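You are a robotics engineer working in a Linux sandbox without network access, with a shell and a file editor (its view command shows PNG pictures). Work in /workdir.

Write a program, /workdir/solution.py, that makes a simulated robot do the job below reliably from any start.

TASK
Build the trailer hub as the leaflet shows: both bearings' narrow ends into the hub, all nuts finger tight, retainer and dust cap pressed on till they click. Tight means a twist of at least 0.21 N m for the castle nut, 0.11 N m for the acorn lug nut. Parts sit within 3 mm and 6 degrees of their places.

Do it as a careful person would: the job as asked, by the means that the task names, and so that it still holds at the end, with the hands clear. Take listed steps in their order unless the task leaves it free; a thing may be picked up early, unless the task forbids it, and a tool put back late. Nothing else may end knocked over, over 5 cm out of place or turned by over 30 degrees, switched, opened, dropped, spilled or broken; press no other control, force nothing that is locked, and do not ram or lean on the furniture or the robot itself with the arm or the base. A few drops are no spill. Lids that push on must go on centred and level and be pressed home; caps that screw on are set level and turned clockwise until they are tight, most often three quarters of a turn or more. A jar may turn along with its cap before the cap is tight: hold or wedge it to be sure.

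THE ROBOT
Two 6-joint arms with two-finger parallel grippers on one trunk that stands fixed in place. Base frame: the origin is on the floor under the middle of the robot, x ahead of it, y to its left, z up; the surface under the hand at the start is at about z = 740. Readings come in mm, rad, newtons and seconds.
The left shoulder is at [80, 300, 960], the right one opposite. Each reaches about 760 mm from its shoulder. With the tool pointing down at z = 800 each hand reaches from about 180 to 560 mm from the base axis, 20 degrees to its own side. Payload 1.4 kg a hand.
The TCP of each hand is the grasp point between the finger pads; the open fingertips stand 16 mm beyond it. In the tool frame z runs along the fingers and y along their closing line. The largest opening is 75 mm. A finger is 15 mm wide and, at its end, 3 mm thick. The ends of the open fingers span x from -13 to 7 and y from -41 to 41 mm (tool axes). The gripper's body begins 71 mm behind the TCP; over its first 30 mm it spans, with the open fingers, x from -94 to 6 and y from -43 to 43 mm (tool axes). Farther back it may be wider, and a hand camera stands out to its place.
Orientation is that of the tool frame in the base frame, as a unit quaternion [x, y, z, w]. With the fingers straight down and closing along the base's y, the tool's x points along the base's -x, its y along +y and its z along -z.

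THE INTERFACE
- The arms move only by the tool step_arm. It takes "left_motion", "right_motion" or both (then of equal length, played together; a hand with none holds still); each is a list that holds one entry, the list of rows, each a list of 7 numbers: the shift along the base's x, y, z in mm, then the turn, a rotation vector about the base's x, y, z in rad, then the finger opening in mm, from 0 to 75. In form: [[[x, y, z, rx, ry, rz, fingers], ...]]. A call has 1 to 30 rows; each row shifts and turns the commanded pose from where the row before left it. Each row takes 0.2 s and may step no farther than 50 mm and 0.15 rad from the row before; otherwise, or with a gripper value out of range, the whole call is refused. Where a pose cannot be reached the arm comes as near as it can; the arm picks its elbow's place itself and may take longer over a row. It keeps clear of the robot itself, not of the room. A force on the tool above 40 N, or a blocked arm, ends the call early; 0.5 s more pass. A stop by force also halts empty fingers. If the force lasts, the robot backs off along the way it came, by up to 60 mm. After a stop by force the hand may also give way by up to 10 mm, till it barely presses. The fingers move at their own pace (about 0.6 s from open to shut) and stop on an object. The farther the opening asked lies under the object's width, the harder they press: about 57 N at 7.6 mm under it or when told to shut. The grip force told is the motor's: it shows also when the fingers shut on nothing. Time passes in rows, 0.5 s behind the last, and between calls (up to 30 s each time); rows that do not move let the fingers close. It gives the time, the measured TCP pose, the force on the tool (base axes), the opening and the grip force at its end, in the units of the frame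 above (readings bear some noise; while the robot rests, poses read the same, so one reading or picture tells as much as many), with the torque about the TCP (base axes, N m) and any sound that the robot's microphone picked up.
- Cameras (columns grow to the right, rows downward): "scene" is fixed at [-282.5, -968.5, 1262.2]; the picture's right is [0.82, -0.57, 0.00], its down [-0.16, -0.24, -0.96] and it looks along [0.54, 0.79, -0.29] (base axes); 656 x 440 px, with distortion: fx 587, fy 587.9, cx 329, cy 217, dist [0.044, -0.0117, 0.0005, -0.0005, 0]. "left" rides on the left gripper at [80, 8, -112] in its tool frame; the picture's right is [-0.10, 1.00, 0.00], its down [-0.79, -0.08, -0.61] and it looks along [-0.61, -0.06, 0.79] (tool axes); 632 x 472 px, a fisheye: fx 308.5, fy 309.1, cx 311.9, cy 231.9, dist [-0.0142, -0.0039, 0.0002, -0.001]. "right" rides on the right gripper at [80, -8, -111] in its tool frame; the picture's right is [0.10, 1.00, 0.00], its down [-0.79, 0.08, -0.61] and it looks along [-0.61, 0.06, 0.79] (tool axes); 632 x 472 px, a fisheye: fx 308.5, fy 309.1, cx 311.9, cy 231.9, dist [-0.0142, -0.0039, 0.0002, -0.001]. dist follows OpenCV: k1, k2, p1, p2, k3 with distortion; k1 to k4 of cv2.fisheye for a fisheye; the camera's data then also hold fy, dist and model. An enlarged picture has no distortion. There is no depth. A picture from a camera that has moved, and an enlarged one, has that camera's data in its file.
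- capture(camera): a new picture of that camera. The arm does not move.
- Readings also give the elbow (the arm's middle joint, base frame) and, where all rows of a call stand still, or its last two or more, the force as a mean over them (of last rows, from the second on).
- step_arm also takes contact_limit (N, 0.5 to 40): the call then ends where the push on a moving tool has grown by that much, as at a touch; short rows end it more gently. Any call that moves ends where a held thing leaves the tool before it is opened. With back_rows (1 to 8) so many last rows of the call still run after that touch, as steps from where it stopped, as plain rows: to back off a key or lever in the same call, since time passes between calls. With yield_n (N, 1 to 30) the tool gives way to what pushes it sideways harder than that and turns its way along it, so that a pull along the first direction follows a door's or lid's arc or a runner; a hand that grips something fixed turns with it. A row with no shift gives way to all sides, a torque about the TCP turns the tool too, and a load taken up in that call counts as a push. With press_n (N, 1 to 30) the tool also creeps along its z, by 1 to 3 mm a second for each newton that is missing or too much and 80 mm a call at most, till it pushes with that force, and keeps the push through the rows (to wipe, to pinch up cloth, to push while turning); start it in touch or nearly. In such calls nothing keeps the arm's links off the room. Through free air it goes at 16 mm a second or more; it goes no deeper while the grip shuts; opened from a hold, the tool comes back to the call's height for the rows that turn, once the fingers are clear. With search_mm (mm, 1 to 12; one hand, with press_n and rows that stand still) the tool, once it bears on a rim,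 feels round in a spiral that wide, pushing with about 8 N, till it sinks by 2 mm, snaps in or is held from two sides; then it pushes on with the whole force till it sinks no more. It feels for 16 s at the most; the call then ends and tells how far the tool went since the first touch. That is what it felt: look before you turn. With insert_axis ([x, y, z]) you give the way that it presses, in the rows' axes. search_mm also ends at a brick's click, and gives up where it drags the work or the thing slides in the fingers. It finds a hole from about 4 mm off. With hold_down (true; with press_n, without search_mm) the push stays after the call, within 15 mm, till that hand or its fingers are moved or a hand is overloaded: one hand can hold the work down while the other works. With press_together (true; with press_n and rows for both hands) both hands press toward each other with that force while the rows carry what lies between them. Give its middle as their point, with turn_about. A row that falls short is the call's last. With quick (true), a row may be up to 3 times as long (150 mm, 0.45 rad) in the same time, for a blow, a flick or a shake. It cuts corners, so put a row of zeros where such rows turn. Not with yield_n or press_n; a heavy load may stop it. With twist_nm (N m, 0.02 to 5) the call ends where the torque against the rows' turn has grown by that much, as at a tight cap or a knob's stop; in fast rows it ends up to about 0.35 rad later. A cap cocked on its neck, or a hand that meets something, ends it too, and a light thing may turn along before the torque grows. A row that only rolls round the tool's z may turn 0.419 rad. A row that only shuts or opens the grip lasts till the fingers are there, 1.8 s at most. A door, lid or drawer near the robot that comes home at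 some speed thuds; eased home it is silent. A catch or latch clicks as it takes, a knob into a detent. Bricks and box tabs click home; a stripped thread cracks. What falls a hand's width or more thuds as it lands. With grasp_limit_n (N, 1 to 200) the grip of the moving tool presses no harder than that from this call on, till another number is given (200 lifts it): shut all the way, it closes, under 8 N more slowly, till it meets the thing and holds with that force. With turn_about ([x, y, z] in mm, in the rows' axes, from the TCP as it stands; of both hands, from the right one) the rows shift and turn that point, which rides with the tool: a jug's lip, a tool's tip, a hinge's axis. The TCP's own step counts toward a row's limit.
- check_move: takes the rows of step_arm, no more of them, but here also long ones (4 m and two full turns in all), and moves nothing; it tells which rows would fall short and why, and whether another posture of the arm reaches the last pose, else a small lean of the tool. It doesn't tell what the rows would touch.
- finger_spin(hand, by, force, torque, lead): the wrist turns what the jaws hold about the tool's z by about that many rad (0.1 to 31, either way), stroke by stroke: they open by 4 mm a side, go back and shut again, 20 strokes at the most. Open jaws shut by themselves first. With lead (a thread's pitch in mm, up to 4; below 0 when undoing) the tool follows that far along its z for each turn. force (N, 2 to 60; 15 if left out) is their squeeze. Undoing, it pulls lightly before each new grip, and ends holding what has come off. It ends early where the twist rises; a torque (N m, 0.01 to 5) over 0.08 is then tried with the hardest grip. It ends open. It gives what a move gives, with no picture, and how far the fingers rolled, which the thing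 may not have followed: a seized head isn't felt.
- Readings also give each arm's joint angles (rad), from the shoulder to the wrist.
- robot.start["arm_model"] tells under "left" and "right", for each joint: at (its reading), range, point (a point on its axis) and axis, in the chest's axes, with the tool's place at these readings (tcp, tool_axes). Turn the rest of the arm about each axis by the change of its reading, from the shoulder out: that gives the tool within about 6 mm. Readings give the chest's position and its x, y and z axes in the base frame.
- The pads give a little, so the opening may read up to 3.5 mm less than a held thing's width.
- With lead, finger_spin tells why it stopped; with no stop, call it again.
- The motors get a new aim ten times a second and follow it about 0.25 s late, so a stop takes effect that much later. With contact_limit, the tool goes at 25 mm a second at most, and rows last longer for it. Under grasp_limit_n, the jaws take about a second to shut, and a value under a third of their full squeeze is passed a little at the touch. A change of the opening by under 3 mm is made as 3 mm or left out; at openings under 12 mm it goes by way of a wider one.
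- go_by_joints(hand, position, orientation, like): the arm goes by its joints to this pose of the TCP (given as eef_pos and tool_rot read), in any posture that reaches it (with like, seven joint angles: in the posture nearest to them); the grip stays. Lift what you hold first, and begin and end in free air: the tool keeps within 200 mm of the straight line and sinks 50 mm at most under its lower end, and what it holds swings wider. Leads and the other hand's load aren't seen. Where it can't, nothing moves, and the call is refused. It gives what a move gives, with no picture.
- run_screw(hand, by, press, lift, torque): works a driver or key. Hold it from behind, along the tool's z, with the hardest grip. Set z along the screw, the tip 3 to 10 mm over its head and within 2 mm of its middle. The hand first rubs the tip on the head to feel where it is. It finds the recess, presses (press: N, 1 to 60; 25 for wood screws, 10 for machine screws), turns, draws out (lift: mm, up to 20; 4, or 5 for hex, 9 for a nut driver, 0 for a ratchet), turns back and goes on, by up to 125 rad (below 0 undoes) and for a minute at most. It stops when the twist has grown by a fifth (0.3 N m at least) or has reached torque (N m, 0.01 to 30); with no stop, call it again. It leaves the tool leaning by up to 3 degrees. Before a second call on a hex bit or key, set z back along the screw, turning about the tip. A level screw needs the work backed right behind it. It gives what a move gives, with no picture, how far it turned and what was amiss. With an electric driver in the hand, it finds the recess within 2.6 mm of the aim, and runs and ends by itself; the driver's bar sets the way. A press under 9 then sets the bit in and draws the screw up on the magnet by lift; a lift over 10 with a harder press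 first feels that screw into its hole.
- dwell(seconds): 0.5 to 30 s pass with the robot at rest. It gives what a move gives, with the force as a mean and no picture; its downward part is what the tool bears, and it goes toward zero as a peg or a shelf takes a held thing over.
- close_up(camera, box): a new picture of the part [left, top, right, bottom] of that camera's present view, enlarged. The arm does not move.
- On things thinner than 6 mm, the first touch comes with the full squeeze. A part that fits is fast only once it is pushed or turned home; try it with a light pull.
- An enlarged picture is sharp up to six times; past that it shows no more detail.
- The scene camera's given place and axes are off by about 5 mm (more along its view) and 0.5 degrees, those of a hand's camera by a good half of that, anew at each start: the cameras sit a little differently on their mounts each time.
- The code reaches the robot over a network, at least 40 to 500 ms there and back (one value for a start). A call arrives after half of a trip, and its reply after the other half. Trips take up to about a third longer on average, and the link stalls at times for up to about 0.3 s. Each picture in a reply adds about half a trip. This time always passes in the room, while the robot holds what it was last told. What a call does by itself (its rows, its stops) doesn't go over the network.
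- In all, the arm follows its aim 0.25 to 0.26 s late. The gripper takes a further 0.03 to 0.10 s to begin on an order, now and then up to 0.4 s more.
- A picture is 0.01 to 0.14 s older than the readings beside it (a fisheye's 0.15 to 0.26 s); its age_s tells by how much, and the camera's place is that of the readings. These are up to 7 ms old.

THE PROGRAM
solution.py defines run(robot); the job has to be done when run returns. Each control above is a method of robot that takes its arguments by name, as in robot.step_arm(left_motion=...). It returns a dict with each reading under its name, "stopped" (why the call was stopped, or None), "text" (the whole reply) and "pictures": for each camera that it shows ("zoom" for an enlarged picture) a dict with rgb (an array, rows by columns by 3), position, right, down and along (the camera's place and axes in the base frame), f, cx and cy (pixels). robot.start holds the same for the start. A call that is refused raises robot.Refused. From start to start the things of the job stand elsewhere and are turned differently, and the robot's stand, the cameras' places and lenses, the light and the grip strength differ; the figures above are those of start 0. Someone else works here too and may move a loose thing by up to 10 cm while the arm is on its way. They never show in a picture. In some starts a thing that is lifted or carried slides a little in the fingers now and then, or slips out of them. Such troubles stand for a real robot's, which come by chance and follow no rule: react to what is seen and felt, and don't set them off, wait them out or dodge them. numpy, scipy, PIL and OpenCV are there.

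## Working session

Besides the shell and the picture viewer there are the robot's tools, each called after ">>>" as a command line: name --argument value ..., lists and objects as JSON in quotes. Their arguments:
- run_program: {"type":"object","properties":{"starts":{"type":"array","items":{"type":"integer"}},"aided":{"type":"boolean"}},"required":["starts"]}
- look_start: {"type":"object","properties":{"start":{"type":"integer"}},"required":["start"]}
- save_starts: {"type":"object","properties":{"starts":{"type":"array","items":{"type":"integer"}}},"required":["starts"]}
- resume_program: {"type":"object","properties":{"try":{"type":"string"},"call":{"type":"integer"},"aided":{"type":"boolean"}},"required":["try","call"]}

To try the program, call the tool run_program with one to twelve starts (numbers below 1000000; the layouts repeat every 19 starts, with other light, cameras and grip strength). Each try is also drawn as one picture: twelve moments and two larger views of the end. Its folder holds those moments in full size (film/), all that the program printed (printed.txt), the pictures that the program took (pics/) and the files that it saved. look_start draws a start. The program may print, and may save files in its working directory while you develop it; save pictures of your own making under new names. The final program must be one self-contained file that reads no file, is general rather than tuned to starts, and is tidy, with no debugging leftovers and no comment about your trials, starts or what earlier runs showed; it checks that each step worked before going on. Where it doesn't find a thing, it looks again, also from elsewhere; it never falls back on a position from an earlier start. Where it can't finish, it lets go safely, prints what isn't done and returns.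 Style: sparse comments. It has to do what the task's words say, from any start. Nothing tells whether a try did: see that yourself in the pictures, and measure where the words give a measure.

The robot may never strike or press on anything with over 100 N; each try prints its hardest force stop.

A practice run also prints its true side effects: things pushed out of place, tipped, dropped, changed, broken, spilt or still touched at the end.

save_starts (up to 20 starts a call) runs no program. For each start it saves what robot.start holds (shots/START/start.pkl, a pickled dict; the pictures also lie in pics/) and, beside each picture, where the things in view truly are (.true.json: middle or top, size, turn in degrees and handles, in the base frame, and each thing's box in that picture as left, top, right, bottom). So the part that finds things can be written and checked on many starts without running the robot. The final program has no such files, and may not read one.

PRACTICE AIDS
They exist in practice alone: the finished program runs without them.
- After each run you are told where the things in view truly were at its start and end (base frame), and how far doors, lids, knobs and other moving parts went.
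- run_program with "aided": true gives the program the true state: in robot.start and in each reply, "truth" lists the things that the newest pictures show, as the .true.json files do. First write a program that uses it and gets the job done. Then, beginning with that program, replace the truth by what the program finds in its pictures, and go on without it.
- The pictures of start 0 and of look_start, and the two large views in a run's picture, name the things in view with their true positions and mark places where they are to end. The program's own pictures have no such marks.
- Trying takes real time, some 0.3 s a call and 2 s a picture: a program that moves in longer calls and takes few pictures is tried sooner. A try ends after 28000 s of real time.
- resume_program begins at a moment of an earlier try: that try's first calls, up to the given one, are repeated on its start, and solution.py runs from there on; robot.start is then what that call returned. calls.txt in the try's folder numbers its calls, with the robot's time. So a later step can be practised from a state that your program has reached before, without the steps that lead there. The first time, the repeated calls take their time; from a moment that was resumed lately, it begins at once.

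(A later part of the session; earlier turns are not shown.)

```bash
cd /workdir; cat src/1_geometry.py src/4_arm.py src/6_job.py
```

```text
"""Builds the trailer hub on its spindle with two arms and their hand cameras."""
import collections
import contextlib
import functools
import itertools
import math
import re

import cv2
import numpy as np
from scipy.optimize import least_squares
from scipy.spatial import ConvexHull
from scipy.spatial.transform import Rotation

cv2.setNumThreads(1)
X, Y, Z = np.eye(3)
DEGREE = np.pi / 180
TABLE = 740.0
from devtools import log, trace  #dev


def unit(v):
    return v / (np.linalg.norm(v, axis=-1, keepdims=True) + 1e-12)


def turn(vector):
    return Rotation.from_rotvec(vector).as_matrix()


def rotvec(matrix):
    return Rotation.from_matrix(matrix).as_rotvec()


def angle(a, b):
    return float(np.arccos(np.clip(unit(a) @ unit(b), -1, 1)))


def bearing_of(v):
    return math.atan2(v[1], v[0])


def wrapped(a):
    return (a + np.pi) % (2 * np.pi) - np.pi


def swing(a, b):
    """The least turn that takes direction a to direction b."""
    axis = np.cross(a, b)
    if np.linalg.norm(axis) < 1e-9:
        axis = np.cross(a, X if abs(unit(a)[0]) < 0.9 else Y)
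    return turn(unit(axis) * angle(a, b))


class Pose:
    def __init__(self, p=(0, 0, 0), R=None):
        self.p = np.array(p, float)
        self.R = np.eye(3) if R is None else np.array(R, float)

    def __matmul__(self, other):
        if isinstance(other, Pose):
            return Pose(self.p + self.R @ other.p, self.R @ other.R)
        return np.asarray(other, float) @ self.R.T + self.p

    @property
    def inv(self):
        return Pose(-self.R.T @ self.p, self.R.T)

    @property
    def axis(self):
        return self.R[:, 2]

    def shifted(self, d):
        return Pose(self.p + d, self.R)

    def turned(self, R, about=None):
        about = self.p if about is None else about
        return Pose(about + R @ (self.p - about), R @ self.R)


# ---------------------------------------------------------------- arms

DOWN = np.diag([-1.0, 1, -1])
PINCH = np.array([2.0, 0, 11])
LOWEST = np.array([-2.57, -1.52, 0.05, -1.52, 0.05, -2.04])
HIGHEST = np.array([3.00, 2.04, 3.04, 1.52, 3.09, 2.04])
EASY = np.array([np.maximum(LOWEST, [-9, -0.65, 0.55, -1.48, 0.3, -9]), np.minimum(HIGHEST, [9, 9, 9, 1.48, 2.84, 9])])
STEADY_ELBOW = 0.74
STIFFNESS = np.array([75, 75, 75, 20, 10, 10])
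SAG = np.array([0, 2, 3, 0, 0, 0]) / 1000
LINKS = np.array([[0, 0, 0], [20, 0, 0], [0, 0, 264], [245, 0, 60], [74, 0, 0], [0, 0, 0]])
AXES = (2, 1, 1, 1, 2, 0)
HOME = np.array([0, 0.46, 1.63, 1.04, 1.57, 0])
PARKED = np.array([-0.5, -0.35, 1.6, 0.9, 1.57, 0])


class Trouble(Exception):
    """A step did not go as meant and has to be taken up anew."""


def about(axis, a):
    R, i, j = np.zeros(np.shape(a) + (3, 3)), (axis + 1) % 3, (axis + 2) % 3
    R[..., axis, axis], R[..., j, i], R[..., i, j] = 1, np.sin(a), -np.sin(a)
    R[..., i, i] = R[..., j, j] = np.cos(a)
    return R


def shoulder(side):
    return np.array([60, 300 * side, 960.0])


def senses(side):
    return np.array([-side, 1, 1, 1, side, -side])


def frames(side, q):
    """The place and axes of each joint and, last, of the tool; q may hold many postures."""
    turns = (q - np.array([0, 0, 1, 0, 1, 0]) * np.pi / 2) * senses(side)
    chain = [(shoulder(side), np.eye(3))]
    for k, (link, axis) in enumerate(zip(LINKS, AXES)):
        p, R = chain[-1]
        chain.append((p + R @ link, R @ about(axis, turns[..., k])))
    p, R = chain[-1]
    return chain[1:] + [(p + R @ [166.3, 0, -44], R @ about(1, np.pi / 2))]


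def forward(side, q):
    return Pose(*frames(side, q)[-1])


def jacobian(side, q, point):
    joints = frames(side, q)[:6]
    axes = np.array([R[:, axis] * sense for (_, R), axis, sense in zip(joints, AXES, senses(side))])
    return np.hstack([np.cross(axes, point - np.array([p for p, _ in joints])), axes]).T


def friction(side, q):
    """How far each joint lags behind its aim; the more, the more of the gripper's weight it bears."""
    lever = abs(jacobian(side, q, forward(side, q) @ [-40, 0, -100])[2])
    return ([5.3, 0, 12, 9.8, 7.3, 9.4] + lever * [0, 0.054, 0.016, 0.07, 0.3, 0]) / 1000


def inverse(side, pose):
    """The joint angles for a tool pose; out of reach, the elbow's angle falls below its range."""
    w = pose @ [-44, 0, -166.3] - shoulder(side)
    yaw = math.atan2(w[1], w[0])
    M = about(2, -yaw) @ pose.R @ about(1, -np.pi / 2)
    pitch = math.atan2(-M[2, 0], M[0, 0])
    x, z = math.hypot(w[0], w[1]) - 20 - 74 * math.cos(pitch), w[2] + 74 * math.sin(pitch)
    forearm = math.hypot(245, 60)
    cos = (x * x + z * z - 264 ** 2 - forearm ** 2) / (2 * 264 * forearm)
    bend = math.acos(max(cos, -1)) if cos < 1 else -math.acosh(cos)
    lift = math.atan2(x, z) - math.atan2(forearm * math.sin(bend), 264 + forearm * math.cos(bend))
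    elbow = bend + math.atan2(60, 245)
    return np.array([-side * yaw, lift, elbow, pitch - lift - elbow + np.pi / 2,
                     side * math.asin(np.clip(M[1, 0], -1, 1)) + np.pi / 2, -side * math.atan2(-M[1, 2], M[1, 1])])


def ease(q):
    """How far a posture is from the joints' stops, the stretched elbow and the folded wrist."""
    return np.minimum(q - EASY[0], EASY[1] - q).min(-1)


def tool_axes(heading, lean):
    """Pointing down and, by lean, out toward heading; the camera stays behind."""
    return about(2, heading) @ about(1, -lean) @ DOWN


def between(a, b, step=25.0):
    d, r = b.p - a.p, rotvec(b.R @ a.R.T)
    n = int(max(np.linalg.norm(d) / step, np.linalg.norm(r) / 0.12)) + 1
    return [Pose(a.p + t * d, turn(t * r) @ a.R) for t in np.arange(1, n + 1) / n]


def camera_of(data):
    u, _, v = np.linalg.svd(np.array([data["right"], data["down"], data["along"]]).T)
    return Pose(data["position"], u @ v)


class Hand:
    """One arm with its gripper and camera. Its aims lead the joints by as much as friction holds them back."""

    def __init__(self, robot, name):
        self.robot, self.name, self.side = robot, name, 1 if name == "left" else -1
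        self.reply, self.lens = robot.start, robot.start["pictures"][name]
        self.read = np.delete(self.reply[name + "_joint angles"], 2)
        self.offsets, self.local, self.shift = np.zeros(6), np.zeros(6), np.zeros(3)
        self.trail = {1: np.zeros(6), -1: np.zeros(6)}
        self.mount = self.given = forward(self.side, self.read).inv @ camera_of(self.lens)
        self.resume(self.read, adrift=True)
        self.opening, self.held, self.hold, self.clicks = 75.0, None, None, 0

    def forward(self, q):
        return forward(self.side, q).shifted(self.shift)

    def inverse(self, pose):
        return inverse(self.side, pose.shifted(-self.shift))

    def ease(self, q):
        return ease(q - self.offsets)

    def jacobian(self, point):
        return jacobian(self.side, self.q, self.pose @ point - self.shift)

    @property
    def q(self):
        return self.read + self.offsets + self.local

    @property
    def pose(self):
        return self.forward(self.q)

    @property
    def width(self):
        return self.reply[self.name + "_gripper_width"]

    @property
    def force(self):
        return np.array(self.reply[self.name + "_ft_force"])

    def torque(self, point):
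        return self.reply[self.name + "_ft_torque"] + np.cross(self.pose.p - point, self.force) / 1000

    @property
    def part(self):
        return self.pose @ self.hold

    def register(self, seen, known):
        """Bend the joints' offsets, for the work at this spot, so that a point is seen where it is known to be."""
        self.local = self.local + np.linalg.solve(self.jacobian(self.pose.inv @ seen), np.r_[known - seen, 0, 0, 0])

    def balanced(self, q, force=np.zeros(3), point=PINCH):
        """The aim at which the arm rests at a posture with its load, and bears on a point with a force."""
        tool = forward(self.side, q)
        torque = jacobian(self.side, q, tool @ point)[:3].T @ force
        if self.held:
            torque += jacobian(self.side, q, tool @ self.hold @ (self.held.kind.middle * Z))[2] * self.held.kind.weight
        return q - self.offsets - self.local - SAG + torque / 1000 / STIFFNESS

    def call(self, control, **arguments):
        try:
            self.reply = getattr(self.robot, control)(**arguments)
        except self.robot.Refused as refusal:
            raise Trouble(str(refusal))
        self.read = np.delete(self.reply[self.name + "_joint angles"], 2)
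        for sound in re.findall("snap|click|pop", "".join(re.findall("^heard.*", self.reply["text"], re.M))):
            self.clicks = max(0, self.clicks + (-1 if sound == "pop" else 1))
        odd = [l for l in self.reply['text'].splitlines() if not l.startswith(('time_s', 'left_', 'right_', 'chest', 'truth', 'left joints allow', 'right joints allow'))]  #dev
        if odd: log('   !', odd)  #dev

    def resume(self, aim, adrift):
        self.aim, self.command, self.adrift = aim, forward(self.side, aim), adrift

    def send(self, aims, **options):
        aims = np.clip(aims, LOWEST, HIGHEST)
        rows, commands, pace = [], [self.command], 3 if options.get("quick") else 1
        before = self.read  #dev
        for goal in (forward(self.side, aim) for aim in aims):
            size = max(np.linalg.norm(goal.p - commands[-1].p) / 49, np.linalg.norm(rotvec(goal.R @ commands[-1].R.T)) / 0.147)
            for left in range(int(size / pace) + 1, 0, -1):
                # The robot rounds its rows; what is lost that way is made up for in the next.
                d, r = ((goal.p - commands[-1].p) / left).round(1), (rotvec(goal.R @ commands[-1].R.T) / left).round(3)
                commands.append(commands[-1].shifted(d).turned(turn(r)))
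                rows.append([*d.tolist(), *r.tolist(), float(self.opening)])
        for k in range(0, len(rows), 30):
            self.call("step_arm", **{self.name + "_motion": [rows[k:k + 30]]}, **options)
            if self.reply["stopped"] or "short" in self.reply["text"]:
                self.resume(self.read, adrift=True)
                raise Trouble(self.reply["stopped"] or "the arm fell short")
            self.command = commands[:k + 31][-1]
        import devtools; devtools.moved(self, before, aims)  #dev
        self.aim = aims[-1]

    def anchor(self):
        """In free air, make the commanded pose known again."""
        if self.adrift:
            aim = self.balanced(self.q).clip(LOWEST, HIGHEST)
            pose = forward(self.side, aim)
            with contextlib.suppress(Trouble):
                self.call("go_by_joints", hand=self.name, position=pose.p.tolist(),
                          orientation=Rotation.from_matrix(pose.R).as_quat().tolist(), like=np.insert(aim, 2, 0).tolist())
                self.resume(aim, adrift=False)

    def lead(self, q, way):
        """How far the aims have to lie beyond a posture that each joint nears in a way from -1 to 1."""
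        return way * friction(self.side, q) + abs(way) * np.where(way > 0, self.trail[1], self.trail[-1])

    def learn(self, q, way):
        """Note by how much the joints have missed a posture after a move through free air."""
        for sense, trail in self.trail.items():
            trail += (way == sense) * 0.35 * np.clip(q - self.q, -0.01, 0.01) - (way == -sense) * trail / 2
            trail.clip(-0.02, 0.02, out=trail)

    def follow(self, postures, wait=0, rest=2, force=np.zeros(3), **options):
        last, way, aims = self.q, np.zeros(6), []
        for q in postures:
            moves = abs(q - last) > 0.0015
            way, last = np.where(moves, np.sign(q - last), way), np.where(moves, q, last)
            aims.append(self.balanced(q, force) + self.lead(q, way))
        self.send([self.aim, self.balanced(self.q)][:wait] + aims + aims[-1:] * rest, **options)
        if rest > 1 and not force.any():
            self.learn(postures[-1], way)

    def line(self, goal, step=25.0, **options):
        postures = [self.inverse(pose) for pose in between(self.pose, goal, step)]
        if self.ease(np.array(postures)).min() < -0.1:
            raise Trouble("out of reach")
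        self.follow(postures, **options)

    def settle(self, goal, point=PINCH, weights=(1, 1, 0.5), rounds=5):
        """Trim the pose with as few joints as will do, for each that moves stops a little astray."""
        scale, extra = np.array([*weights, 45, 45, 25]), np.zeros(6)
        for _ in range(rounds):
            pose = self.pose
            miss = scale * np.r_[goal @ point - pose @ point, rotvec(goal.R @ pose.R.T)]
            J = scale[:, None] * self.jacobian(point)
            best = (miss @ miss - 0.15, np.zeros(6))
            for used in itertools.product((0, 1), repeat=6):
                step = np.linalg.lstsq(J * used, miss, rcond=None)[0]
                scatter = (J * used * (0.0013 + 0.08 * abs(step))) ** 2
                if self.ease(self.q + step) > min(-0.08, self.ease(self.q)):
                    best = min(best, (((miss - J @ step) ** 2).sum() + scatter.sum(), step), key=lambda b: b[0])
            step = best[1]
            log('   settle', miss, step * 1e3)  #dev
            if abs(step).max() < 1e-6:
                return
            q = self.q + step
            way = np.sign(step) * (abs(step) > 0.002)
            self.send([self.balanced(q) + extra + self.lead(q, np.tanh(step / 0.002))] * 2)
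            extra = np.clip(extra + abs(way) * 0.4 * (q - self.q), -0.012, 0.012)
            self.learn(q, way)

    def push(self, force, point):
        """Bear down on something with a force."""
        give = np.linalg.solve(self.jacobian(point), np.r_[-Z, 0, 0, 0])
        start, end = self.aim, self.balanced(self.q, -force * Z, point) + friction(self.side, self.q) * np.tanh(give / 0.0007)
        self.send([(start + end) / 2, end, end, end])

    def drift(self, point):
        """How a point of the tool moves, and the tool turns, for each mm that the shoulder alone lowers it."""
        column = self.jacobian(point)[:, 1]
        return column / -column[2]

    def dip(self, depth, point, force=2.0):
        """Go down by the shoulder alone, so that no other joint strays."""
        joint = np.eye(6)[1]
        step = joint * depth / -self.jacobian(point)[2, 1]
        lead = self.lead(self.q, joint) + joint * 0.001
        self.send([self.balanced(self.q + share * step, -force * Z, point) + lead for share in (0.5, 1, 1, 1)])

    def relax(self):
        self.send([self.balanced(self.q)])

    def grip(self, opening, squeeze=200):
        self.opening = float(np.clip(opening, 0, 75))
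        self.send([self.aim] * 3, grasp_limit_n=squeeze)

    @property
    def eye(self):
        return self.pose @ self.mount

    def look(self, *spots):
        """A picture: the whole view, or enlarged to take in the spots (point, radius)."""
        if spots:
            view, corners = Picture(self.lens, self.eye), []
            for point, radius in spots:
                half = view.f[0] * radius / np.linalg.norm(point - view.pose.p)
                corners += [view.project(point) + half, view.project(point) - half]
            size = np.array(view.rgb.shape[1::-1])
            low = np.clip(np.min(corners, 0), 0, size - 60)
            box = [*low, *np.clip(np.max(corners, 0), low + 60, size)]
        if spots and max(box[2] - box[0], box[3] - box[1]) < 380:
            reply = self.robot.close_up(camera=self.name, box=[int(b) for b in box])
        else:
            reply = self.robot.capture(camera=self.name)
        data = reply["pictures"].get("zoom") or reply["pictures"][self.name]
        self.read = inverse(self.side, camera_of(data) @ self.given.inv)
        import devtools; devtools.keep(dict(data=data, side=self.side, read=self.read, offsets=self.offsets + self.local, shift=self.shift, hold=self.held and (self.hold.p, self.hold.R), mount=(self.mount.p, self.mount.R), width=self.width, truth=reply.get('truth'), t=self.reply['time_s'])); self.truth = reply.get('truth')  #dev
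        return Picture(data, self.eye)


# ---------------------------------------------------------------- the workplace

FLANGE = TABLE + 109.8


class Bench:
    """What is known of the table, and the moves that go by it."""

    def __init__(self, robot):
        self.left, self.right = self.hands = Hand(robot, "left"), Hand(robot, "right")
        self.things, self.mounted, self.sightings, self.flops = [], [], [], []
        self.stand = self.board = self.hub = self.started = self.mat = None
        self.debug = []  #dev
        self.fixtures = [solid([0, 0, 0], 0, TABLE, (2000, 2000)), solid([0, 0, 0], 0, 860, (174, 440)),
                         solid([0, 0, 0], 70, 1600), solid([60, 300, 0], 75, 1060), solid([60, -300, 0], 75, 1060)]
        self.unknown = [solid([500, 150, 0], 0, 900, (300, 560)), solid([760, 150, 0], 0, 1010, (90, 700))]
        self.random, self.setbacks = np.random.default_rng(0), 0
        import devtools; devtools.D.clock = lambda: max(h.reply['time_s'] for h in self.hands)  #dev

    def solids(self, hand, skip=(), planning=True):
        """What a hand has to keep clear of; in a plan, the other arm has made way."""
        other = self.right if hand is self.left else self.left
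        bulk = np.array([(0, 0, -10, 50), (-44, 0, -85, 75), (-44, 0, -166, 45), (70, 0, -111, 30)])
        balls = arm_balls(other, PARKED if planning else other.q, bulk)[0]
        things = [t for t in (*self.things, *self.mounted, self.stand, self.board, None if planning else self.started)
                  if t and t not in skip and t is not hand.held]
        return (self.fixtures + self.unknown + [s for thing in things for s in thing.solids()]
                + [solid(ball[:3] - ball[3] * Z, ball[3], 2 * ball[3]) for ball in balls])

    def room(self, hand, postures, opening=None, skip=(), laden=True, planning=True):
        tool = gripper_balls(hand.side, max(hand.opening, hand.width) if opening is None else opening)
        if laden and hand.held:
            tool = np.vstack([tool, part_balls(hand.held.kind, hand.hold)])
        balls, solids = arm_balls(hand, postures, tool), np.array(self.solids(hand, skip, planning))
        low, high = (balls[..., :3] - balls[..., 3:]).min((0, 1)), (balls[..., :3] + balls[..., 3:]).max((0, 1))
        size = (np.hypot(solids[:, 4], solids[:, 5]) + solids[:, 6] + 40)[:, None]
        near = ((solids[:, :2] + size > low[:2]) & (solids[:, :2] - size < high[:2])).all(1) & (solids[:, 8] > low[2] - 40)
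        near[0] = True
        return gaps(balls, solids[near]).clip(None, 40)

    def travel(self, hand, goal):
        """Go to a pose by a way that keeps well clear of everything."""
        hand.local = np.zeros(6)
        start, end = hand.q, hand.inverse(goal)
        ends = self.room(hand, [start, end], planning=False) - 2
        best = None
        for attempt in range(600):
            corners = [start, *(self.detour(hand, *way, attempt).clip(*(EASY + hand.offsets))
                                for way in ((start, end), (end, start))), end]
            path = sweep(corners if attempt else [start, end])
            if (best is None or len(path) < len(best)) and hand.ease(path).min() > min(0, hand.ease(start), hand.ease(end)) - 0.01:
                tips, slope = frames(hand.side, path)[-1][0] + hand.shift, 0.2 / (1 + attempt / 150)
                need = np.minimum(*(min(e, 12) + slope * np.linalg.norm(tips - p, axis=1)
                                    for e, p in zip(ends, (hand.pose.p, goal.p)))).clip(None, 10 + 100 * slope)
                if (self.room(hand, path, planning=False) >= need).all():
                    best, last = path, min(attempt * 2, attempt + 10, 599) if best is None else last
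            if best is not None and attempt >= last:
                log('  travel', hand.name, goal.p, 'attempts', attempt, 'n', len(best))  #dev
                hand.anchor()
                stride = 1 if hand.held and hand.held.kind is hub else 2
                return hand.follow(best[::-stride][::-1])
        raise Trouble("no free way")

    def detour(self, hand, q, other, boldness):
        """A posture to pass on leaving one for another: raised, or drawn back along the tool."""
        chance, size = self.random, min(1 + boldness / 20, 6)
        if boldness % 2:
            lift = [0, -0.15, -0.1, 0.25, 0, 0] * chance.uniform(0, size, 6) + chance.normal(0, min(boldness / 500, 0.3), 6)
            return q + chance.uniform(0, 0.35) * (other - q) + lift
        pose = hand.forward(q)
        way = chance.uniform() * Z - chance.uniform() * pose.axis + chance.normal(0, size / 12, 3)
        return hand.inverse(pose.shifted(unit(way) * chance.uniform(10, 30) * size))

    def make_way(self, hand):
        """Draw the other arm back and to its side."""
        other = self.right if hand is self.left else self.left
        parked = other.forward(PARKED)
        if np.linalg.norm(other.pose.p - parked.p) > 40:
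            self.travel(other, parked)

    def ground(self, point, rib=True):
        """The height of the table, the board, its rib, the stand's plate or the hub's flange under a point."""
        if self.hub and point[2] > FLANGE - 10 and np.linalg.norm((point - self.hub.pose.p)[:2]) < hub.radius:
            return FLANGE
        for thing, middle, half, height in ((rib and self.board, (85, 10), (9, 13), 18), (self.board, 0, (130, 120), 10),
                                            (self.stand, 0, (60, 75), 10)):
            if thing and (abs((thing.pose.inv @ point)[:2] - middle) < half).all():
                return TABLE + height
        return TABLE

    def uneven(self, point, radius):
        """Whether a thing at a point may lean on an edge, a peg or a screw."""
        bumps = [thing.pose @ [x, y, 0] for thing, places in ((self.board, PEGS), (self.stand, rectangle(49.3, 64.3))) if thing
                 for x, y in places]
        return (any(self.ground(point + [x, y, 0]) != self.ground(point) for x, y in polygon(radius + 5, 16))
                or any(np.linalg.norm((bump - point)[:2]) < radius + 9 for bump in bumps))
```

```bash
cd /workdir; cat src/8_fit.py
```

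```text
# ---------------------------------------------------------------- putting the parts on

class Step:
    """How a part goes on, in heights of its lower face: where it meets a rim, is let go and ends."""

    def __init__(self, kind, mouth, low, seat, lean=12, over=164.0, twist=0.0, pitch=0.0, turns=0.0, stud=None):
        self.kind, self.mouth, self.low, self.seat = kind, mouth, low, seat
        self.lean, self.over, self.twist, self.pitch, self.stud = lean, over, twist, pitch, stud
        self.thing, self.free, self.turned, self.proofs = None, 2 * np.pi * turns, 0.0, 0


def leaflet():
    return [Step(seal, 67.8, 58.5, 57.4, lean=-15), Step(inner, 130.9, 80, 67.8), Step(hub, None, 59, 57.5, over=167),
            Step(outer, 130.9, 125.8, 117.7), Step(washer, 149.3, 139, 132.2),
            Step(castle, 149.3, 141, 135, twist=0.38, pitch=1.5, turns=3.3),
            Step(retainer, 151.3, 142, 138.3, over=168), Step(cap, 132.5, 129.7, 128.5, over=168),
            *(Step(lug, 128, 119, 109.6, over=150, twist=0.25, pitch=1.27, turns=5.6, stud=stud) for stud in (1, 3, 0, 2, 4))]


GAP = 3.0
SIXTH = np.pi / 3
HEADINGS = np.arange(36) * 10 * DEGREE
Wrench = collections.namedtuple("Wrench", "hold gape first span")


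def runs(free):
    """For each of a ring of places, how many free ones follow it downward and upward."""
    twice = np.r_[free, free].astype(int)
    count = lambda row: int(np.cumprod(row[1:len(free)]).sum())
    return [(count(twice[i + len(free)::-1]), count(twice[i:])) for i in range(len(free))]


def eased(arc):
    """The angles of a brisk turn that starts and ends softly."""
    rows = np.arange(int(abs(arc) / 0.28) + 3)
    pace = np.minimum(rows, rows[::-1]).clip(None, 2) + 1
    return arc * np.cumsum(pace) / pace.sum()


class Assembly(Handling):
    def __init__(self, robot):
        super().__init__(robot)
        self.steps = leaflet()

    def base(self, step, hub_pose=None):
        """The pose, at the table's level, of the axis that a step's part goes on."""
        if step.kind is not lug and hub_pose is None:
            return self.stand.pose
        offset = STUDS[step.stud] * [1, 1, 0] if step.kind is lug else np.zeros(3)
        return (hub_pose or self.hub.pose) @ Pose(offset - 57.5 * Z)

    def sight(self, hand, step, picture):
        """The step's axis as a picture shows it."""
        if not self.hub:
            others = self.screens(hand) + [(t.kind.shape, t.pose) for t in self.mounted]
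            ray = unit(self.stand.centre - picture.pose.p)
            pose, score = locate(picture, stand, [self.stand.pose.shifted(ray * d) for d in (0, -6, 6)], 8, (8, 0.04), others)
            log('  stand', pose and pose @ (130 * Z) - self.stand.pose @ (130 * Z))  #dev
            if score < 0.3:
                raise Trouble("cannot make out the stand")
            self.sightings.append((hand, hand.read, self.stand, hand.pose.inv @ pose))
            return pose
        worn = [Placed(piece, self.hub.pose.inv @ t.pose) for t in self.mounted if t.kind in (cap, lug) for piece in t.kind.shape]
        whole, others = Kind(hub.name, HUB + worn, hub.radius, hub.height + 30 * bool(worn), grain=hub.grain), self.screens(hand)
        if not worn:
            others += [(STAND[4:5], self.stand.pose)] + [(t.kind.shape, t.pose) for t in self.mounted if t.kind in (castle, retainer)]
        ray = unit(self.hub.centre - picture.pose.p)
        pose, score = locate(picture, whole, [self.hub.pose.shifted(ray * d) for d in (0, -5, 5)], 8, (6, 0.04), others)
        for enough, widest, margin in ((0.62, 35, 0.02), (0.47, 105, 0.08))[:1 + bool(worn)]:
            if score < enough:
                guesses = [self.hub.pose.turned(about(2, a * DEGREE)) for a in range(-widest, widest + 1, 7)]
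                spun = locate(picture, whole, guesses, 12, (6, 0.04), others, tries=4)
                pose, score = spun if spun[1] > score + margin else (pose, score)
        if score < 0.4:
            raise Trouble("cannot make out the hub")
        spun = about(2, bearing_of(pose.R[:, 0]) - bearing_of(self.hub.pose.R[:, 0]))
        log('  hub', pose @ (90 * Z) - self.hub.pose @ (90 * Z), 'tilt', angle(pose.axis, Z) / DEGREE, 'spun', rotvec(spun)[2] / DEGREE, score)  #dev
        self.note_spin(spun)
        return self.base(step, pose)

    def note_spin(self, spun):
        for thing in self.mounted:
            if thing.kind in (hub, lug):
                thing.pose = thing.pose.turned(spun, self.stand.pose.p)

    def view_of_work(self, hand, step):
        spots = [(self.hub.pose @ (55 * Z), 85) if self.hub else (self.stand.pose @ ((step.mouth or 70) * 0.6 * Z), 100)]
        if hand.held:
            spots.append((hand.part @ (step.kind.middle * Z), step.kind.span + 10))
        return hand.look(*spots)

    def headings(self, hand, step, hold, heights, opening):
        """The postures, at some heights, that hold a part on its axis at each heading, and the room that each leaves."""
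        base, hold = Pose(self.base(step).p), self.squared(hold)
        tools = [[base @ Pose(h * Z, about(2, heading)) @ hold.inv for h in heights] for heading in HEADINGS]
        postures = np.array([[hand.inverse(tool) for tool in column] for column in tools])
        reached, rooms = hand.ease(postures).min(1) > 0.04, np.full(len(HEADINGS), -np.inf)
        if reached.any():
            room = self.room(hand, postures[reached].reshape(-1, 6), opening, laden=False)
            rooms[reached] = room.reshape(-1, len(heights)).min(1)
        return postures, rooms

    def behind_cap(self, point, eye):
        return any(CAP[0].hides(t.pose.inv @ [point], t.pose.inv @ eye)[0] for t in self.mounted if t.kind is cap)

    def approach(self, hand, step, hold, margin=0.8):
        """The best (cost, tool pose) from which to bring a part down, held so."""
        heights = step.over, (step.over + step.low) / 2, step.low
        postures, rooms = self.headings(hand, step, hold, heights, step.kind.width + 6)
        options, free = [], rooms > margin
        for q, ok, (down, up) in zip(postures, free, runs(free)):
            eye = hand.forward(q[-1]) @ hand.mount.p
            if ok and not (step.kind is lug and self.behind_cap(self.base(step) @ (129 * Z), eye)):
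                tool, cost = hand.forward(q[0]), comfort(q) + 0.3 * max(0, 3 - min(down, up))
                if step.kind is hub:
                    # A stud that points away from the shoulder would be hard to reach.
                    cost += 0.6 * math.cos(5 * (bearing_of((tool @ hold).R[:, 0]) - bearing_of(tool.p - shoulder(hand.side))))
                options.append((cost, tool))
        return min(options, key=lambda option: option[0]) if options else None

    def mountable(self, step, most):
        """A function that lists, for a thing, the left hand's grasps with which it can go on."""
        @functools.lru_cache(None)
        def cost_of(lean):
            if not -50 <= lean <= most or (step.kind is hub and not 0 <= lean <= 25):
                return None
            R = tool_axes(0, lean * DEGREE)
            found = self.approach(self.left, step, Pose(max(step.kind.pinch, 7) * Z - R @ PINCH, R).inv)
            return found and found[0] + abs(lean - step.lean) / 16

        return lambda thing: [grasp._replace(cost=grasp.cost + cost_of(lean_of(grasp.tool.inv @ thing.pose)))
                              for grasp in self.grasps(self.left, thing, lambda lean: cost_of(lean) is not None)]

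    def align(self, hand, step, height, aside=0.0, tolerance=0.9):
        """Bring the held part level and on its axis, as far over a height as the shoulder will then lower it."""
        for attempt in range(5):
            picture = self.view_of_work(hand, step)
            self.feel(hand, picture)
            part, target = hand.part, self.sight(hand, step, picture)
            target = target.shifted(aside * unit(hand.pose.R[:, 0] * [1, 1, 0]))
            place = target @ (height * Z) - GAP * hand.drift(hand.hold.p)[:3]
            miss, tilt = part.p - place, angle(part.axis, target.axis)
            log('  align', miss, tilt / DEGREE); import devtools; devtools.compare(hand, step, target)  #dev
            if np.linalg.norm(miss[:2]) < tolerance + 0.15 * attempt and abs(miss[2]) < 2 and tilt < 1.8 * DEGREE:
                break
            if step.kind is seal and height > step.mouth and hand.width > 45:
                break  # It has sprung round on the spindle, and would fall if drawn off again.
            goal = Pose(place, swing(part.axis, target.axis) @ part.R) @ hand.hold.inv
            if np.linalg.norm(miss) > 3 or tilt > 2 * DEGREE:
                hand.line(goal, step=10)
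            hand.settle(goal, hand.hold.p, rounds=3)
        return target

    @staticmethod
    def height(hand, target):
        return (target.inv @ hand.part.p)[2]

    @staticmethod
    def astray(hand, target):
        return np.linalg.norm((target.inv @ hand.part.p)[:2])

    def wriggle(self, hand, pivot, wobble):
        """Turn the held part to and fro and spiral round a point, bearing on it lightly, so that it finds its way."""
        start = hand.pose.shifted(pivot - hand.part.p)
        phases = np.linspace(0, 1, 17)[1:]
        for extent in (0.4, 0.25, 0.12, 0.0):
            poses = [start.turned(about(2, -extent * math.sin(2 * np.pi * t)), pivot)
                     .shifted(wobble * math.sin(np.pi * t) * np.array([math.cos(12 * t), math.sin(12 * t), 0])) for t in phases]
            postures = np.array([hand.inverse(pose) for pose in poses])
            rooms = self.room(hand, np.vstack([hand.q, postures]), hand.width, laden=False)
            if hand.ease(postures).min() > -0.02 and rooms.min() > min(rooms[0], 3) - wobble - 0.5:
                break
        hand.follow(postures, rest=1, force=-4 * Z)

    def sink(self, hand, target, height, stride):
        """Lower the held part along its axis toward a height; tells how high it is then."""
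        catches = 0
        for _ in range(40):
            before = self.height(hand, target)
            depth = min(stride, before - height + 1.5)
            if before < height + 0.5 or catches > 2 or self.astray(hand, target) > 9:
                break
            if stride < 5:
                hand.dip(depth, hand.hold.p)
            else:
                hand.line(Pose(target @ ((before - depth) * Z), hand.part.R) @ hand.hold.inv, step=6, rest=1)
            log('  sink', target.inv @ hand.part.p, hand.force)  #dev
            if before - self.height(hand, target) < 0.4 * depth:
                catches += 1
                self.wriggle(hand, target @ (self.height(hand, target) * Z), 1.2 * catches)
                log('  wriggled', target.inv @ hand.part.p, hand.force)  #dev
        reached = self.height(hand, target)
        hand.relax()
        return reached

    def enter(self, hand, step):
        """Feed the held part in past its rim; where it will not go, try a little to either side."""
        depth = min(6.0, step.mouth - step.low)
        for aside in (0, -1.6, 1.6, -3, 3):
            target = self.align(hand, step, step.mouth, aside)
            hand.dip(self.height(hand, target) - step.mouth + 1, hand.hold.p)
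            self.sink(hand, target, step.mouth - depth, 3.5)
            picture = self.view_of_work(hand, step)
            self.feel(hand, picture)
            target = self.sight(hand, step, picture)
            height = self.height_seen(hand.part, step.kind, target, picture)
            log('  entered', target.inv @ hand.part.p, 'height', height, 'tilt', angle(hand.part.axis, target.axis) / DEGREE); import devtools; devtools.compare(hand, step, target)  #dev
            astray, tilt = self.astray(hand, target), angle(hand.part.axis, target.axis)
            if height + 0.4 * max(0, astray - 2.5) < step.mouth - 0.6 * depth and astray < 7 and tilt < 8 * DEGREE:
                return target
            rise, before = step.mouth + GAP + 1 - min(height, step.mouth), hand.part.p[2]
            hand.line(hand.pose.shifted(rise * Z), step=4)
            if step.twist and rise > 8 and hand.part.p[2] < before + 0.4 * rise:
                hand.relax()
                return target  # It has caught its thread.
        raise Trouble("the " + step.kind.name + " will not go on")

    @staticmethod
    def height_seen(pose, kind, target, picture, size=0.3):
        """The height of a part on an axis, by its line of sight more than by its apparent size."""
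        centre, ray = target.inv @ (pose @ (kind.middle * Z)), unit(pose.p - picture.pose.p) @ target.R
        slide = -(centre[:2] @ ray[:2]) / (ray[:2] @ ray[:2] + size)
        return centre[2] + slide * ray[2] - kind.middle

    def bring_on(self, step):
        hand = self.left
        plan = self.approach(hand, step, hand.hold) or self.approach(hand, step, hand.hold, -1.5)
        if not plan:
            raise Trouble("held badly")
        self.travel(hand, plan[1])
        if step.kind is hub:
            self.feel(hand, hand.look((hand.part @ (50 * Z), 90)))
            target = self.stand.pose
            goal = Pose(target @ (155 * Z), swing(hand.part.axis, Z) @ hand.part.R) @ hand.hold.inv
            hand.line(goal, step=8)
            hand.settle(goal, hand.hold.p, rounds=3)
        else:
            top = 151.5 if step.kind is cap else 149.3
            if step.kind is not lug and step.mouth < top - 5:
                target = self.align(hand, step, top + 3, tolerance=2.2)
                if self.sink(hand, target, step.mouth + GAP + 3, 16) > step.mouth + GAP + 8:
                    raise Trouble("caught on the spindle")
            target = self.enter(hand, step)
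        if step.low < (step.mouth or 200) - 7:
            height = self.sink(hand, target, step.low, 14 if step.kind in (hub, inner) else 3.5)
            if height > step.low + (3 if step.kind is castle else 4.5) and step.kind in (hub, seal, castle, lug):
                raise Trouble("the " + step.kind.name + " has caught")

    def bring_round(self, step):
        """Turn the hub till a step's stud is within easy reach."""
        centre = self.stand.pose.p

        def distance(arc):
            return np.linalg.norm((self.base(step).turned(about(2, arc), centre).p - shoulder(1))[:2])

        near = max(465, np.linalg.norm((centre - shoulder(1))[:2]) - 5)
        for _ in range(3):
            if distance(0) > near + 20:
                self.spin_hub(next(a for a in sorted(np.arange(-130, 131, 5) * DEGREE, key=abs) if distance(a) < near))

    def spin_hub(self, arc):
        """Take a stud or its nut between the open fingers and lead it round by an arc."""
        hand, centre, options = self.left, self.stand.pose.p, []
        arc, turning = np.clip(arc, -1.3, 1.3), [t for t in self.mounted if t.kind in (hub, lug)]
        for step, lean in itertools.product((step for step in self.steps if step.kind is lug), (15, 25, 35)):
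            point = self.base(step) @ (122 * Z)
            R = tool_axes(bearing_of(centre - point), lean * DEGREE)
            poses = [Pose(point - R @ PINCH, R).turned(about(2, a), centre) for a in np.linspace(0, arc + np.sign(arc) * 0.13, 14)]
            postures = np.array([hand.inverse(pose) for pose in poses])
            if hand.ease(postures).min() > 0.1 and self.room(hand, postures, 36, turning).min() > 3:
                options.append((comfort(postures) + comfort(postures[::-1]) + abs(lean - 22) / 30, step, poses))
        if not options:
            return
        _, step, poses = min(options, key=lambda option: option[0])
        hand.opening = 36.0 if step.thing else 28.0
        self.travel(hand, poses[0].shifted(38 * Z))
        before = self.hub.pose.R
        hand.register(self.sight(hand, step, self.view_of_work(hand, step)) @ (120 * Z), self.base(step) @ (120 * Z))
        poses = [pose.turned(self.hub.pose.R @ before.T, centre) for pose in poses]
        hand.line(poses[0], step=8)
        hand.follow([hand.inverse(pose) for pose in poses[1:] + poses[-2:-1]])
        self.note_spin(about(2, arc))
        self.withdraw(hand, 38)
        log('  spun hub', arc / DEGREE, step.stud, bool(step.thing))  #dev
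        self.sight(hand, step, self.view_of_work(hand, step))
        import devtools; devtools.tell(hand, 'wheel hub')  #dev

    def wrench(self, step):
        """The hold on a nut with which the hand can turn it farthest, and the heading to start from."""
        best = None
        for play, lean in itertools.product((15, 10), np.arange(-10, 41, 5)):
            R, gape = tool_axes(0, lean * DEGREE), step.kind.width + play
            hold = Pose((24 if step.kind is lug else 10.5) * Z - R @ PINCH, R).inv
            postures, rooms = self.headings(self.left, step, hold, (step.seat, step.seat + 7), gape)
            steady = postures[:, :, 2].min(1) > STEADY_ELBOW
            for usable, penalty in ((steady & (rooms > 4), 0), (steady & (rooms > 0.8), 5), (rooms > 4, 4), (rooms > 0.8, 9)):
                for i, (down, _) in enumerate(runs(usable)):
                    worth = min(down, 19) + play / 2 - abs(lean - 10) / 8 - comfort(postures[i]) - comfort(postures[i - down])
                    worth -= penalty + 8 * (down < 7)
                    if usable[i] and down >= 4 and (not best or worth > best[0]):
                        best = worth, Wrench(hold, gape, HEADINGS[i], min(down, 19) * 10 * DEGREE)
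        if not best:
            raise Trouble("no room to turn the " + step.kind.name)
        log('  wrench', lean_of(best[1].hold), best[1].gape, best[1].first / DEGREE, best[1].span / DEGREE)  #dev
        return best[1]

    @staticmethod
    def twist(hand, step, angles, **options):
        """Turn the fingers clockwise about a nut's axis, down its thread; tells whether they were stopped."""
        start, pivot = hand.pose, hand.part.p
        postures = [hand.inverse(start.turned(about(2, -a), pivot).shifted(-a * step.pitch / 2 / np.pi * Z)) for a in angles]
        step.turned += angles[-1]
        try:
            hand.follow(postures, force=-1.5 * Z, **options)
        except Trouble as trouble:
            if not re.search("torque|left the tool|short", str(trouble)):
                raise
            return True
        return False

    def stroke(self, hand, step, arc):
        """Turn a nut on with a light grip, briskly while it has thread to spare; tells whether it may have come tight."""
        brisk = min(arc, step.free - step.turned)
        # Ending between two flats, the jaws stand wider if the nut has stayed behind.
        pieces = [min(brisk, (brisk - 0.26) // SIXTH * SIXTH + SIXTH - 0.26)] if brisk > 0.6 else []
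        if brisk < arc or not pieces:
            pieces += [0.42] * max(int((arc - sum(pieces)) / 0.42), not pieces)
        hand.opening = step.kind.width - 5.5
        for k, piece in enumerate(pieces):
            pivot, before = hand.part.p, hand.part  #dev
            angles = eased(piece) if piece > 0.45 else [piece / 2, piece]
            stopped = self.twist(hand, step, angles, wait=0 if k else 2, rest=1, quick=True)
            log('  stroke', piece / DEGREE, (-rotvec(hand.part.R @ before.R.T)[2] / DEGREE + 30) % 360 - 30, stopped, 'w', hand.width, 'drift', hand.part.p - pivot, hand.torque(hand.part.p)[2], 'count', step.turned / DEGREE); import devtools; devtools.tell(hand, step.kind.name, above=830)  #dev
            if stopped or abs(hand.width - step.kind.width + 0.7) > 0.9 or hand.torque(hand.part.p)[2] > 0.17:
                return True
        return False

    def tighten(self, hand, step):
        """Turn a nut on, little by little, with the full grip; tells whether it withstands the step's twist."""
        hand.grip(step.kind.width - 9)
        start, pivot, narrowest = hand.pose, hand.part.p, hand.width
        for arc in (0.12, 0.24, 0.36, 0.48):
            turned = -rotvec(hand.pose.R @ start.R.T)[2]
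            self.twist(hand, step, [arc - turned], rest=3)
            torque, narrowest = hand.torque(pivot)[2], min(narrowest, hand.width)
            log('  tighten', arc, -rotvec(hand.pose.R @ start.R.T)[2], 'w', hand.width, 'torque', torque, hand.force); import devtools; devtools.tell(hand, step.kind.name, above=830)  #dev
            if not self.grasped(hand, step.kind) or (turned > 0.05 and torque < 0.13):
                break
            if torque > step.twist or (torque > 0.17 and hand.width > narrowest + 1):
                return True
        return False

    def start_thread(self, step):
        """Give a nut that has just been put on as much of a turn as there is room for."""
        hand = self.left
        hand.hold, step.turned = self.squared(hand.hold), 0.0
        free = self.headings(hand, step, hand.hold, (step.low,), step.kind.width + 8)[1] > 0.8
        room = runs(free)[round(bearing_of(hand.part.R[:, 0]) / DEGREE / 10) % 36][0]
        if room > 2 and abs(lean_of(hand.hold)) < 30:
            self.twist(hand, step, np.arange(1, min(room - 2, 12) + 1) * 8 * DEGREE, rest=1, twist_nm=0.2)

    def regrip(self, nut, wrench, near, look):
        """Bring the open fingers round a nut's flats, as far back as they may go; tells by how much they fall short."""
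        hand, slack = self.left, max(0.1, SIXTH - wrench.span + 0.2)
        hand.opening = wrench.gape
        if hand.adrift:
            hand.grip(wrench.gape)
            hand.anchor()

        def goal(short):
            return Pose(nut.pose.p, about(2, wrench.first - max(-0.1, short))) @ wrench.hold.inv

        short = (wrench.first - bearing_of(nut.pose.R[:, 0]) + slack) % SIXTH - slack
        if near:
            back = (wrench.first - bearing_of((hand.pose @ wrench.hold).R[:, 0]) + 0.5) % (2 * np.pi) - 0.5 - max(-0.1, short)
            hand.follow([hand.inverse(goal(short).turned(about(2, a - back), nut.pose.p)) for a in eased(back)],
                        wait=2, quick=True)
        else:
            self.travel(hand, max((goal(short).shifted(h * Z) for h in (20, 13, 6)), key=lambda pose: hand.ease(hand.inverse(pose)) > 0))
        for attempt in range(5):
            if look and not self.behind_cap(nut.centre + 8 * Z, hand.eye.p):
                try:
                    seen = self.see(hand, nut, 8)
                except Missing:
                    break
                nut.pose = Pose(seen.p, about(2, bearing_of(seen.R[:, 0])))
                short += wrapped(6 * (wrench.first - bearing_of(seen.R[:, 0]) - short)) / 6
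                short += SIXTH * (short < -slack - 0.1) - SIXTH * (short > wrench.span - 0.1)
            miss = (hand.pose @ wrench.hold).inv @ goal(short) @ wrench.hold
            turned, room = abs(bearing_of(miss.R[:, 0])), 2.8 + attempt / 2
            log('  regrip', miss.p, bearing_of(miss.R[:, 0]) / DEGREE, 'look' * bool(look), 'short', short / DEGREE)  #dev
            if (abs(miss.p + 0.3 * Z) < (room, min(room, (wrench.gape - nut.kind.width) / 2 - 1.5), room - 0.5)).all() and turned < 0.15:
                hand.hold = hand.pose.inv @ Pose(nut.pose.p, (hand.pose @ wrench.hold).R)
                return max(-0.1, short)
            if np.linalg.norm(miss.p[:2]) > 16:
                break
            look = np.linalg.norm(miss.p) > 8 or turned > 0.3
            if look or turned > 0.12:
                hand.line(goal(short), step=8)
            hand.settle(goal(short), weights=(0.6, 0.6, 0.6), rounds=2)
        raise Trouble("cannot get a grip on the " + nut.kind.name)

    def screw(self, step, nut):
        """Run a nut down, stroke by stroke, till it withstands the step's twist."""
        hand, wrench = self.left, self.wrench(step)
        stiff = False
        for count in range(60):
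            short, before = self.regrip(nut, wrench, count > 0, stiff or count % 3 == 0), step.turned
            if stiff and self.tighten(hand, step):
                hand.grip(wrench.gape)
                return self.withdraw(hand, 30)
            stiff = hand.torque(nut.pose.p)[2] > 0.17 if stiff else self.stroke(hand, step, wrench.span - short)
            sunk = (step.turned - before) * step.pitch / 2 / np.pi
            nut.pose = Pose(nut.pose.p - sunk * Z, about(2, bearing_of(hand.part.R[:, 0])))
            if step.turned > step.free + 8 * np.pi:
                break
        step.turned = step.free
        raise Trouble("the " + nut.kind.name + " does not come tight")

    def catches(self):
        return [step for step in self.steps if step.thing and step.kind in (retainer, cap)]

    def clicked(self):
        """Whether one more click has been heard than the mounted parts account for."""
        return self.left.clicks > len(self.catches())

    def press_home(self, step):
        """Press on a part with the fingertips: on the seal lightly, on the others till they click."""
        hand, kind, top = self.left, step.kind, step.seat + step.kind.height
        tip, leans = np.array([-3 if kind is seal else 2, 0, 16.0]), (-15, -25) if kind is seal else (0, 10, 20, 30)
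        way = Step(kind, None, top + 3, 0, over=max(top + 20, step.over))
        options = [self.approach(hand, way, Pose(-R @ tip, R).inv) for R in (tool_axes(0, lean * DEGREE) for lean in leans)]
        if not any(options):
            raise Trouble("no room to press the " + kind.name)
        tool = min(((plan[0] + 0.5 * k, plan[1]) for k, plan in enumerate(options) if plan), key=lambda plan: plan[0])[1]
        hand.opening = {seal: 41.0, retainer: 25.0, cap: 13.0}[kind]
        self.travel(hand, tool)
        if way.over > top + 24:
            hand.line(tool.shifted((top + 24 - way.over) * Z), step=12)
        spot = self.sight(hand, step, self.view_of_work(hand, step)) @ (top * Z)
        for attempt in range(3):
            goal = Pose(spot - (6 + attempt) * hand.drift(tip)[:3] - tool.R @ tip, tool.R)
            if attempt:
                hand.line(hand.pose.shifted(10 * Z))
            hand.line(goal, step=8)
            hand.settle(goal, tip, rounds=3)
            self.touch_down(hand, tip, 12)
            if np.linalg.norm((hand.pose @ tip - spot)[:2]) < 2.5 + attempt / 2:
                break
        with contextlib.suppress(Trouble):
            for force in (10, 18) if kind is seal else (10, 18, 25, 31, 37, 43, 49):
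                if not self.clicked():
                    hand.push(force, tip)
                log('  push', force, hand.pose @ tip - spot, hand.force, hand.clicks)  #dev
        hand.relax()
        self.withdraw(hand, 25)
```

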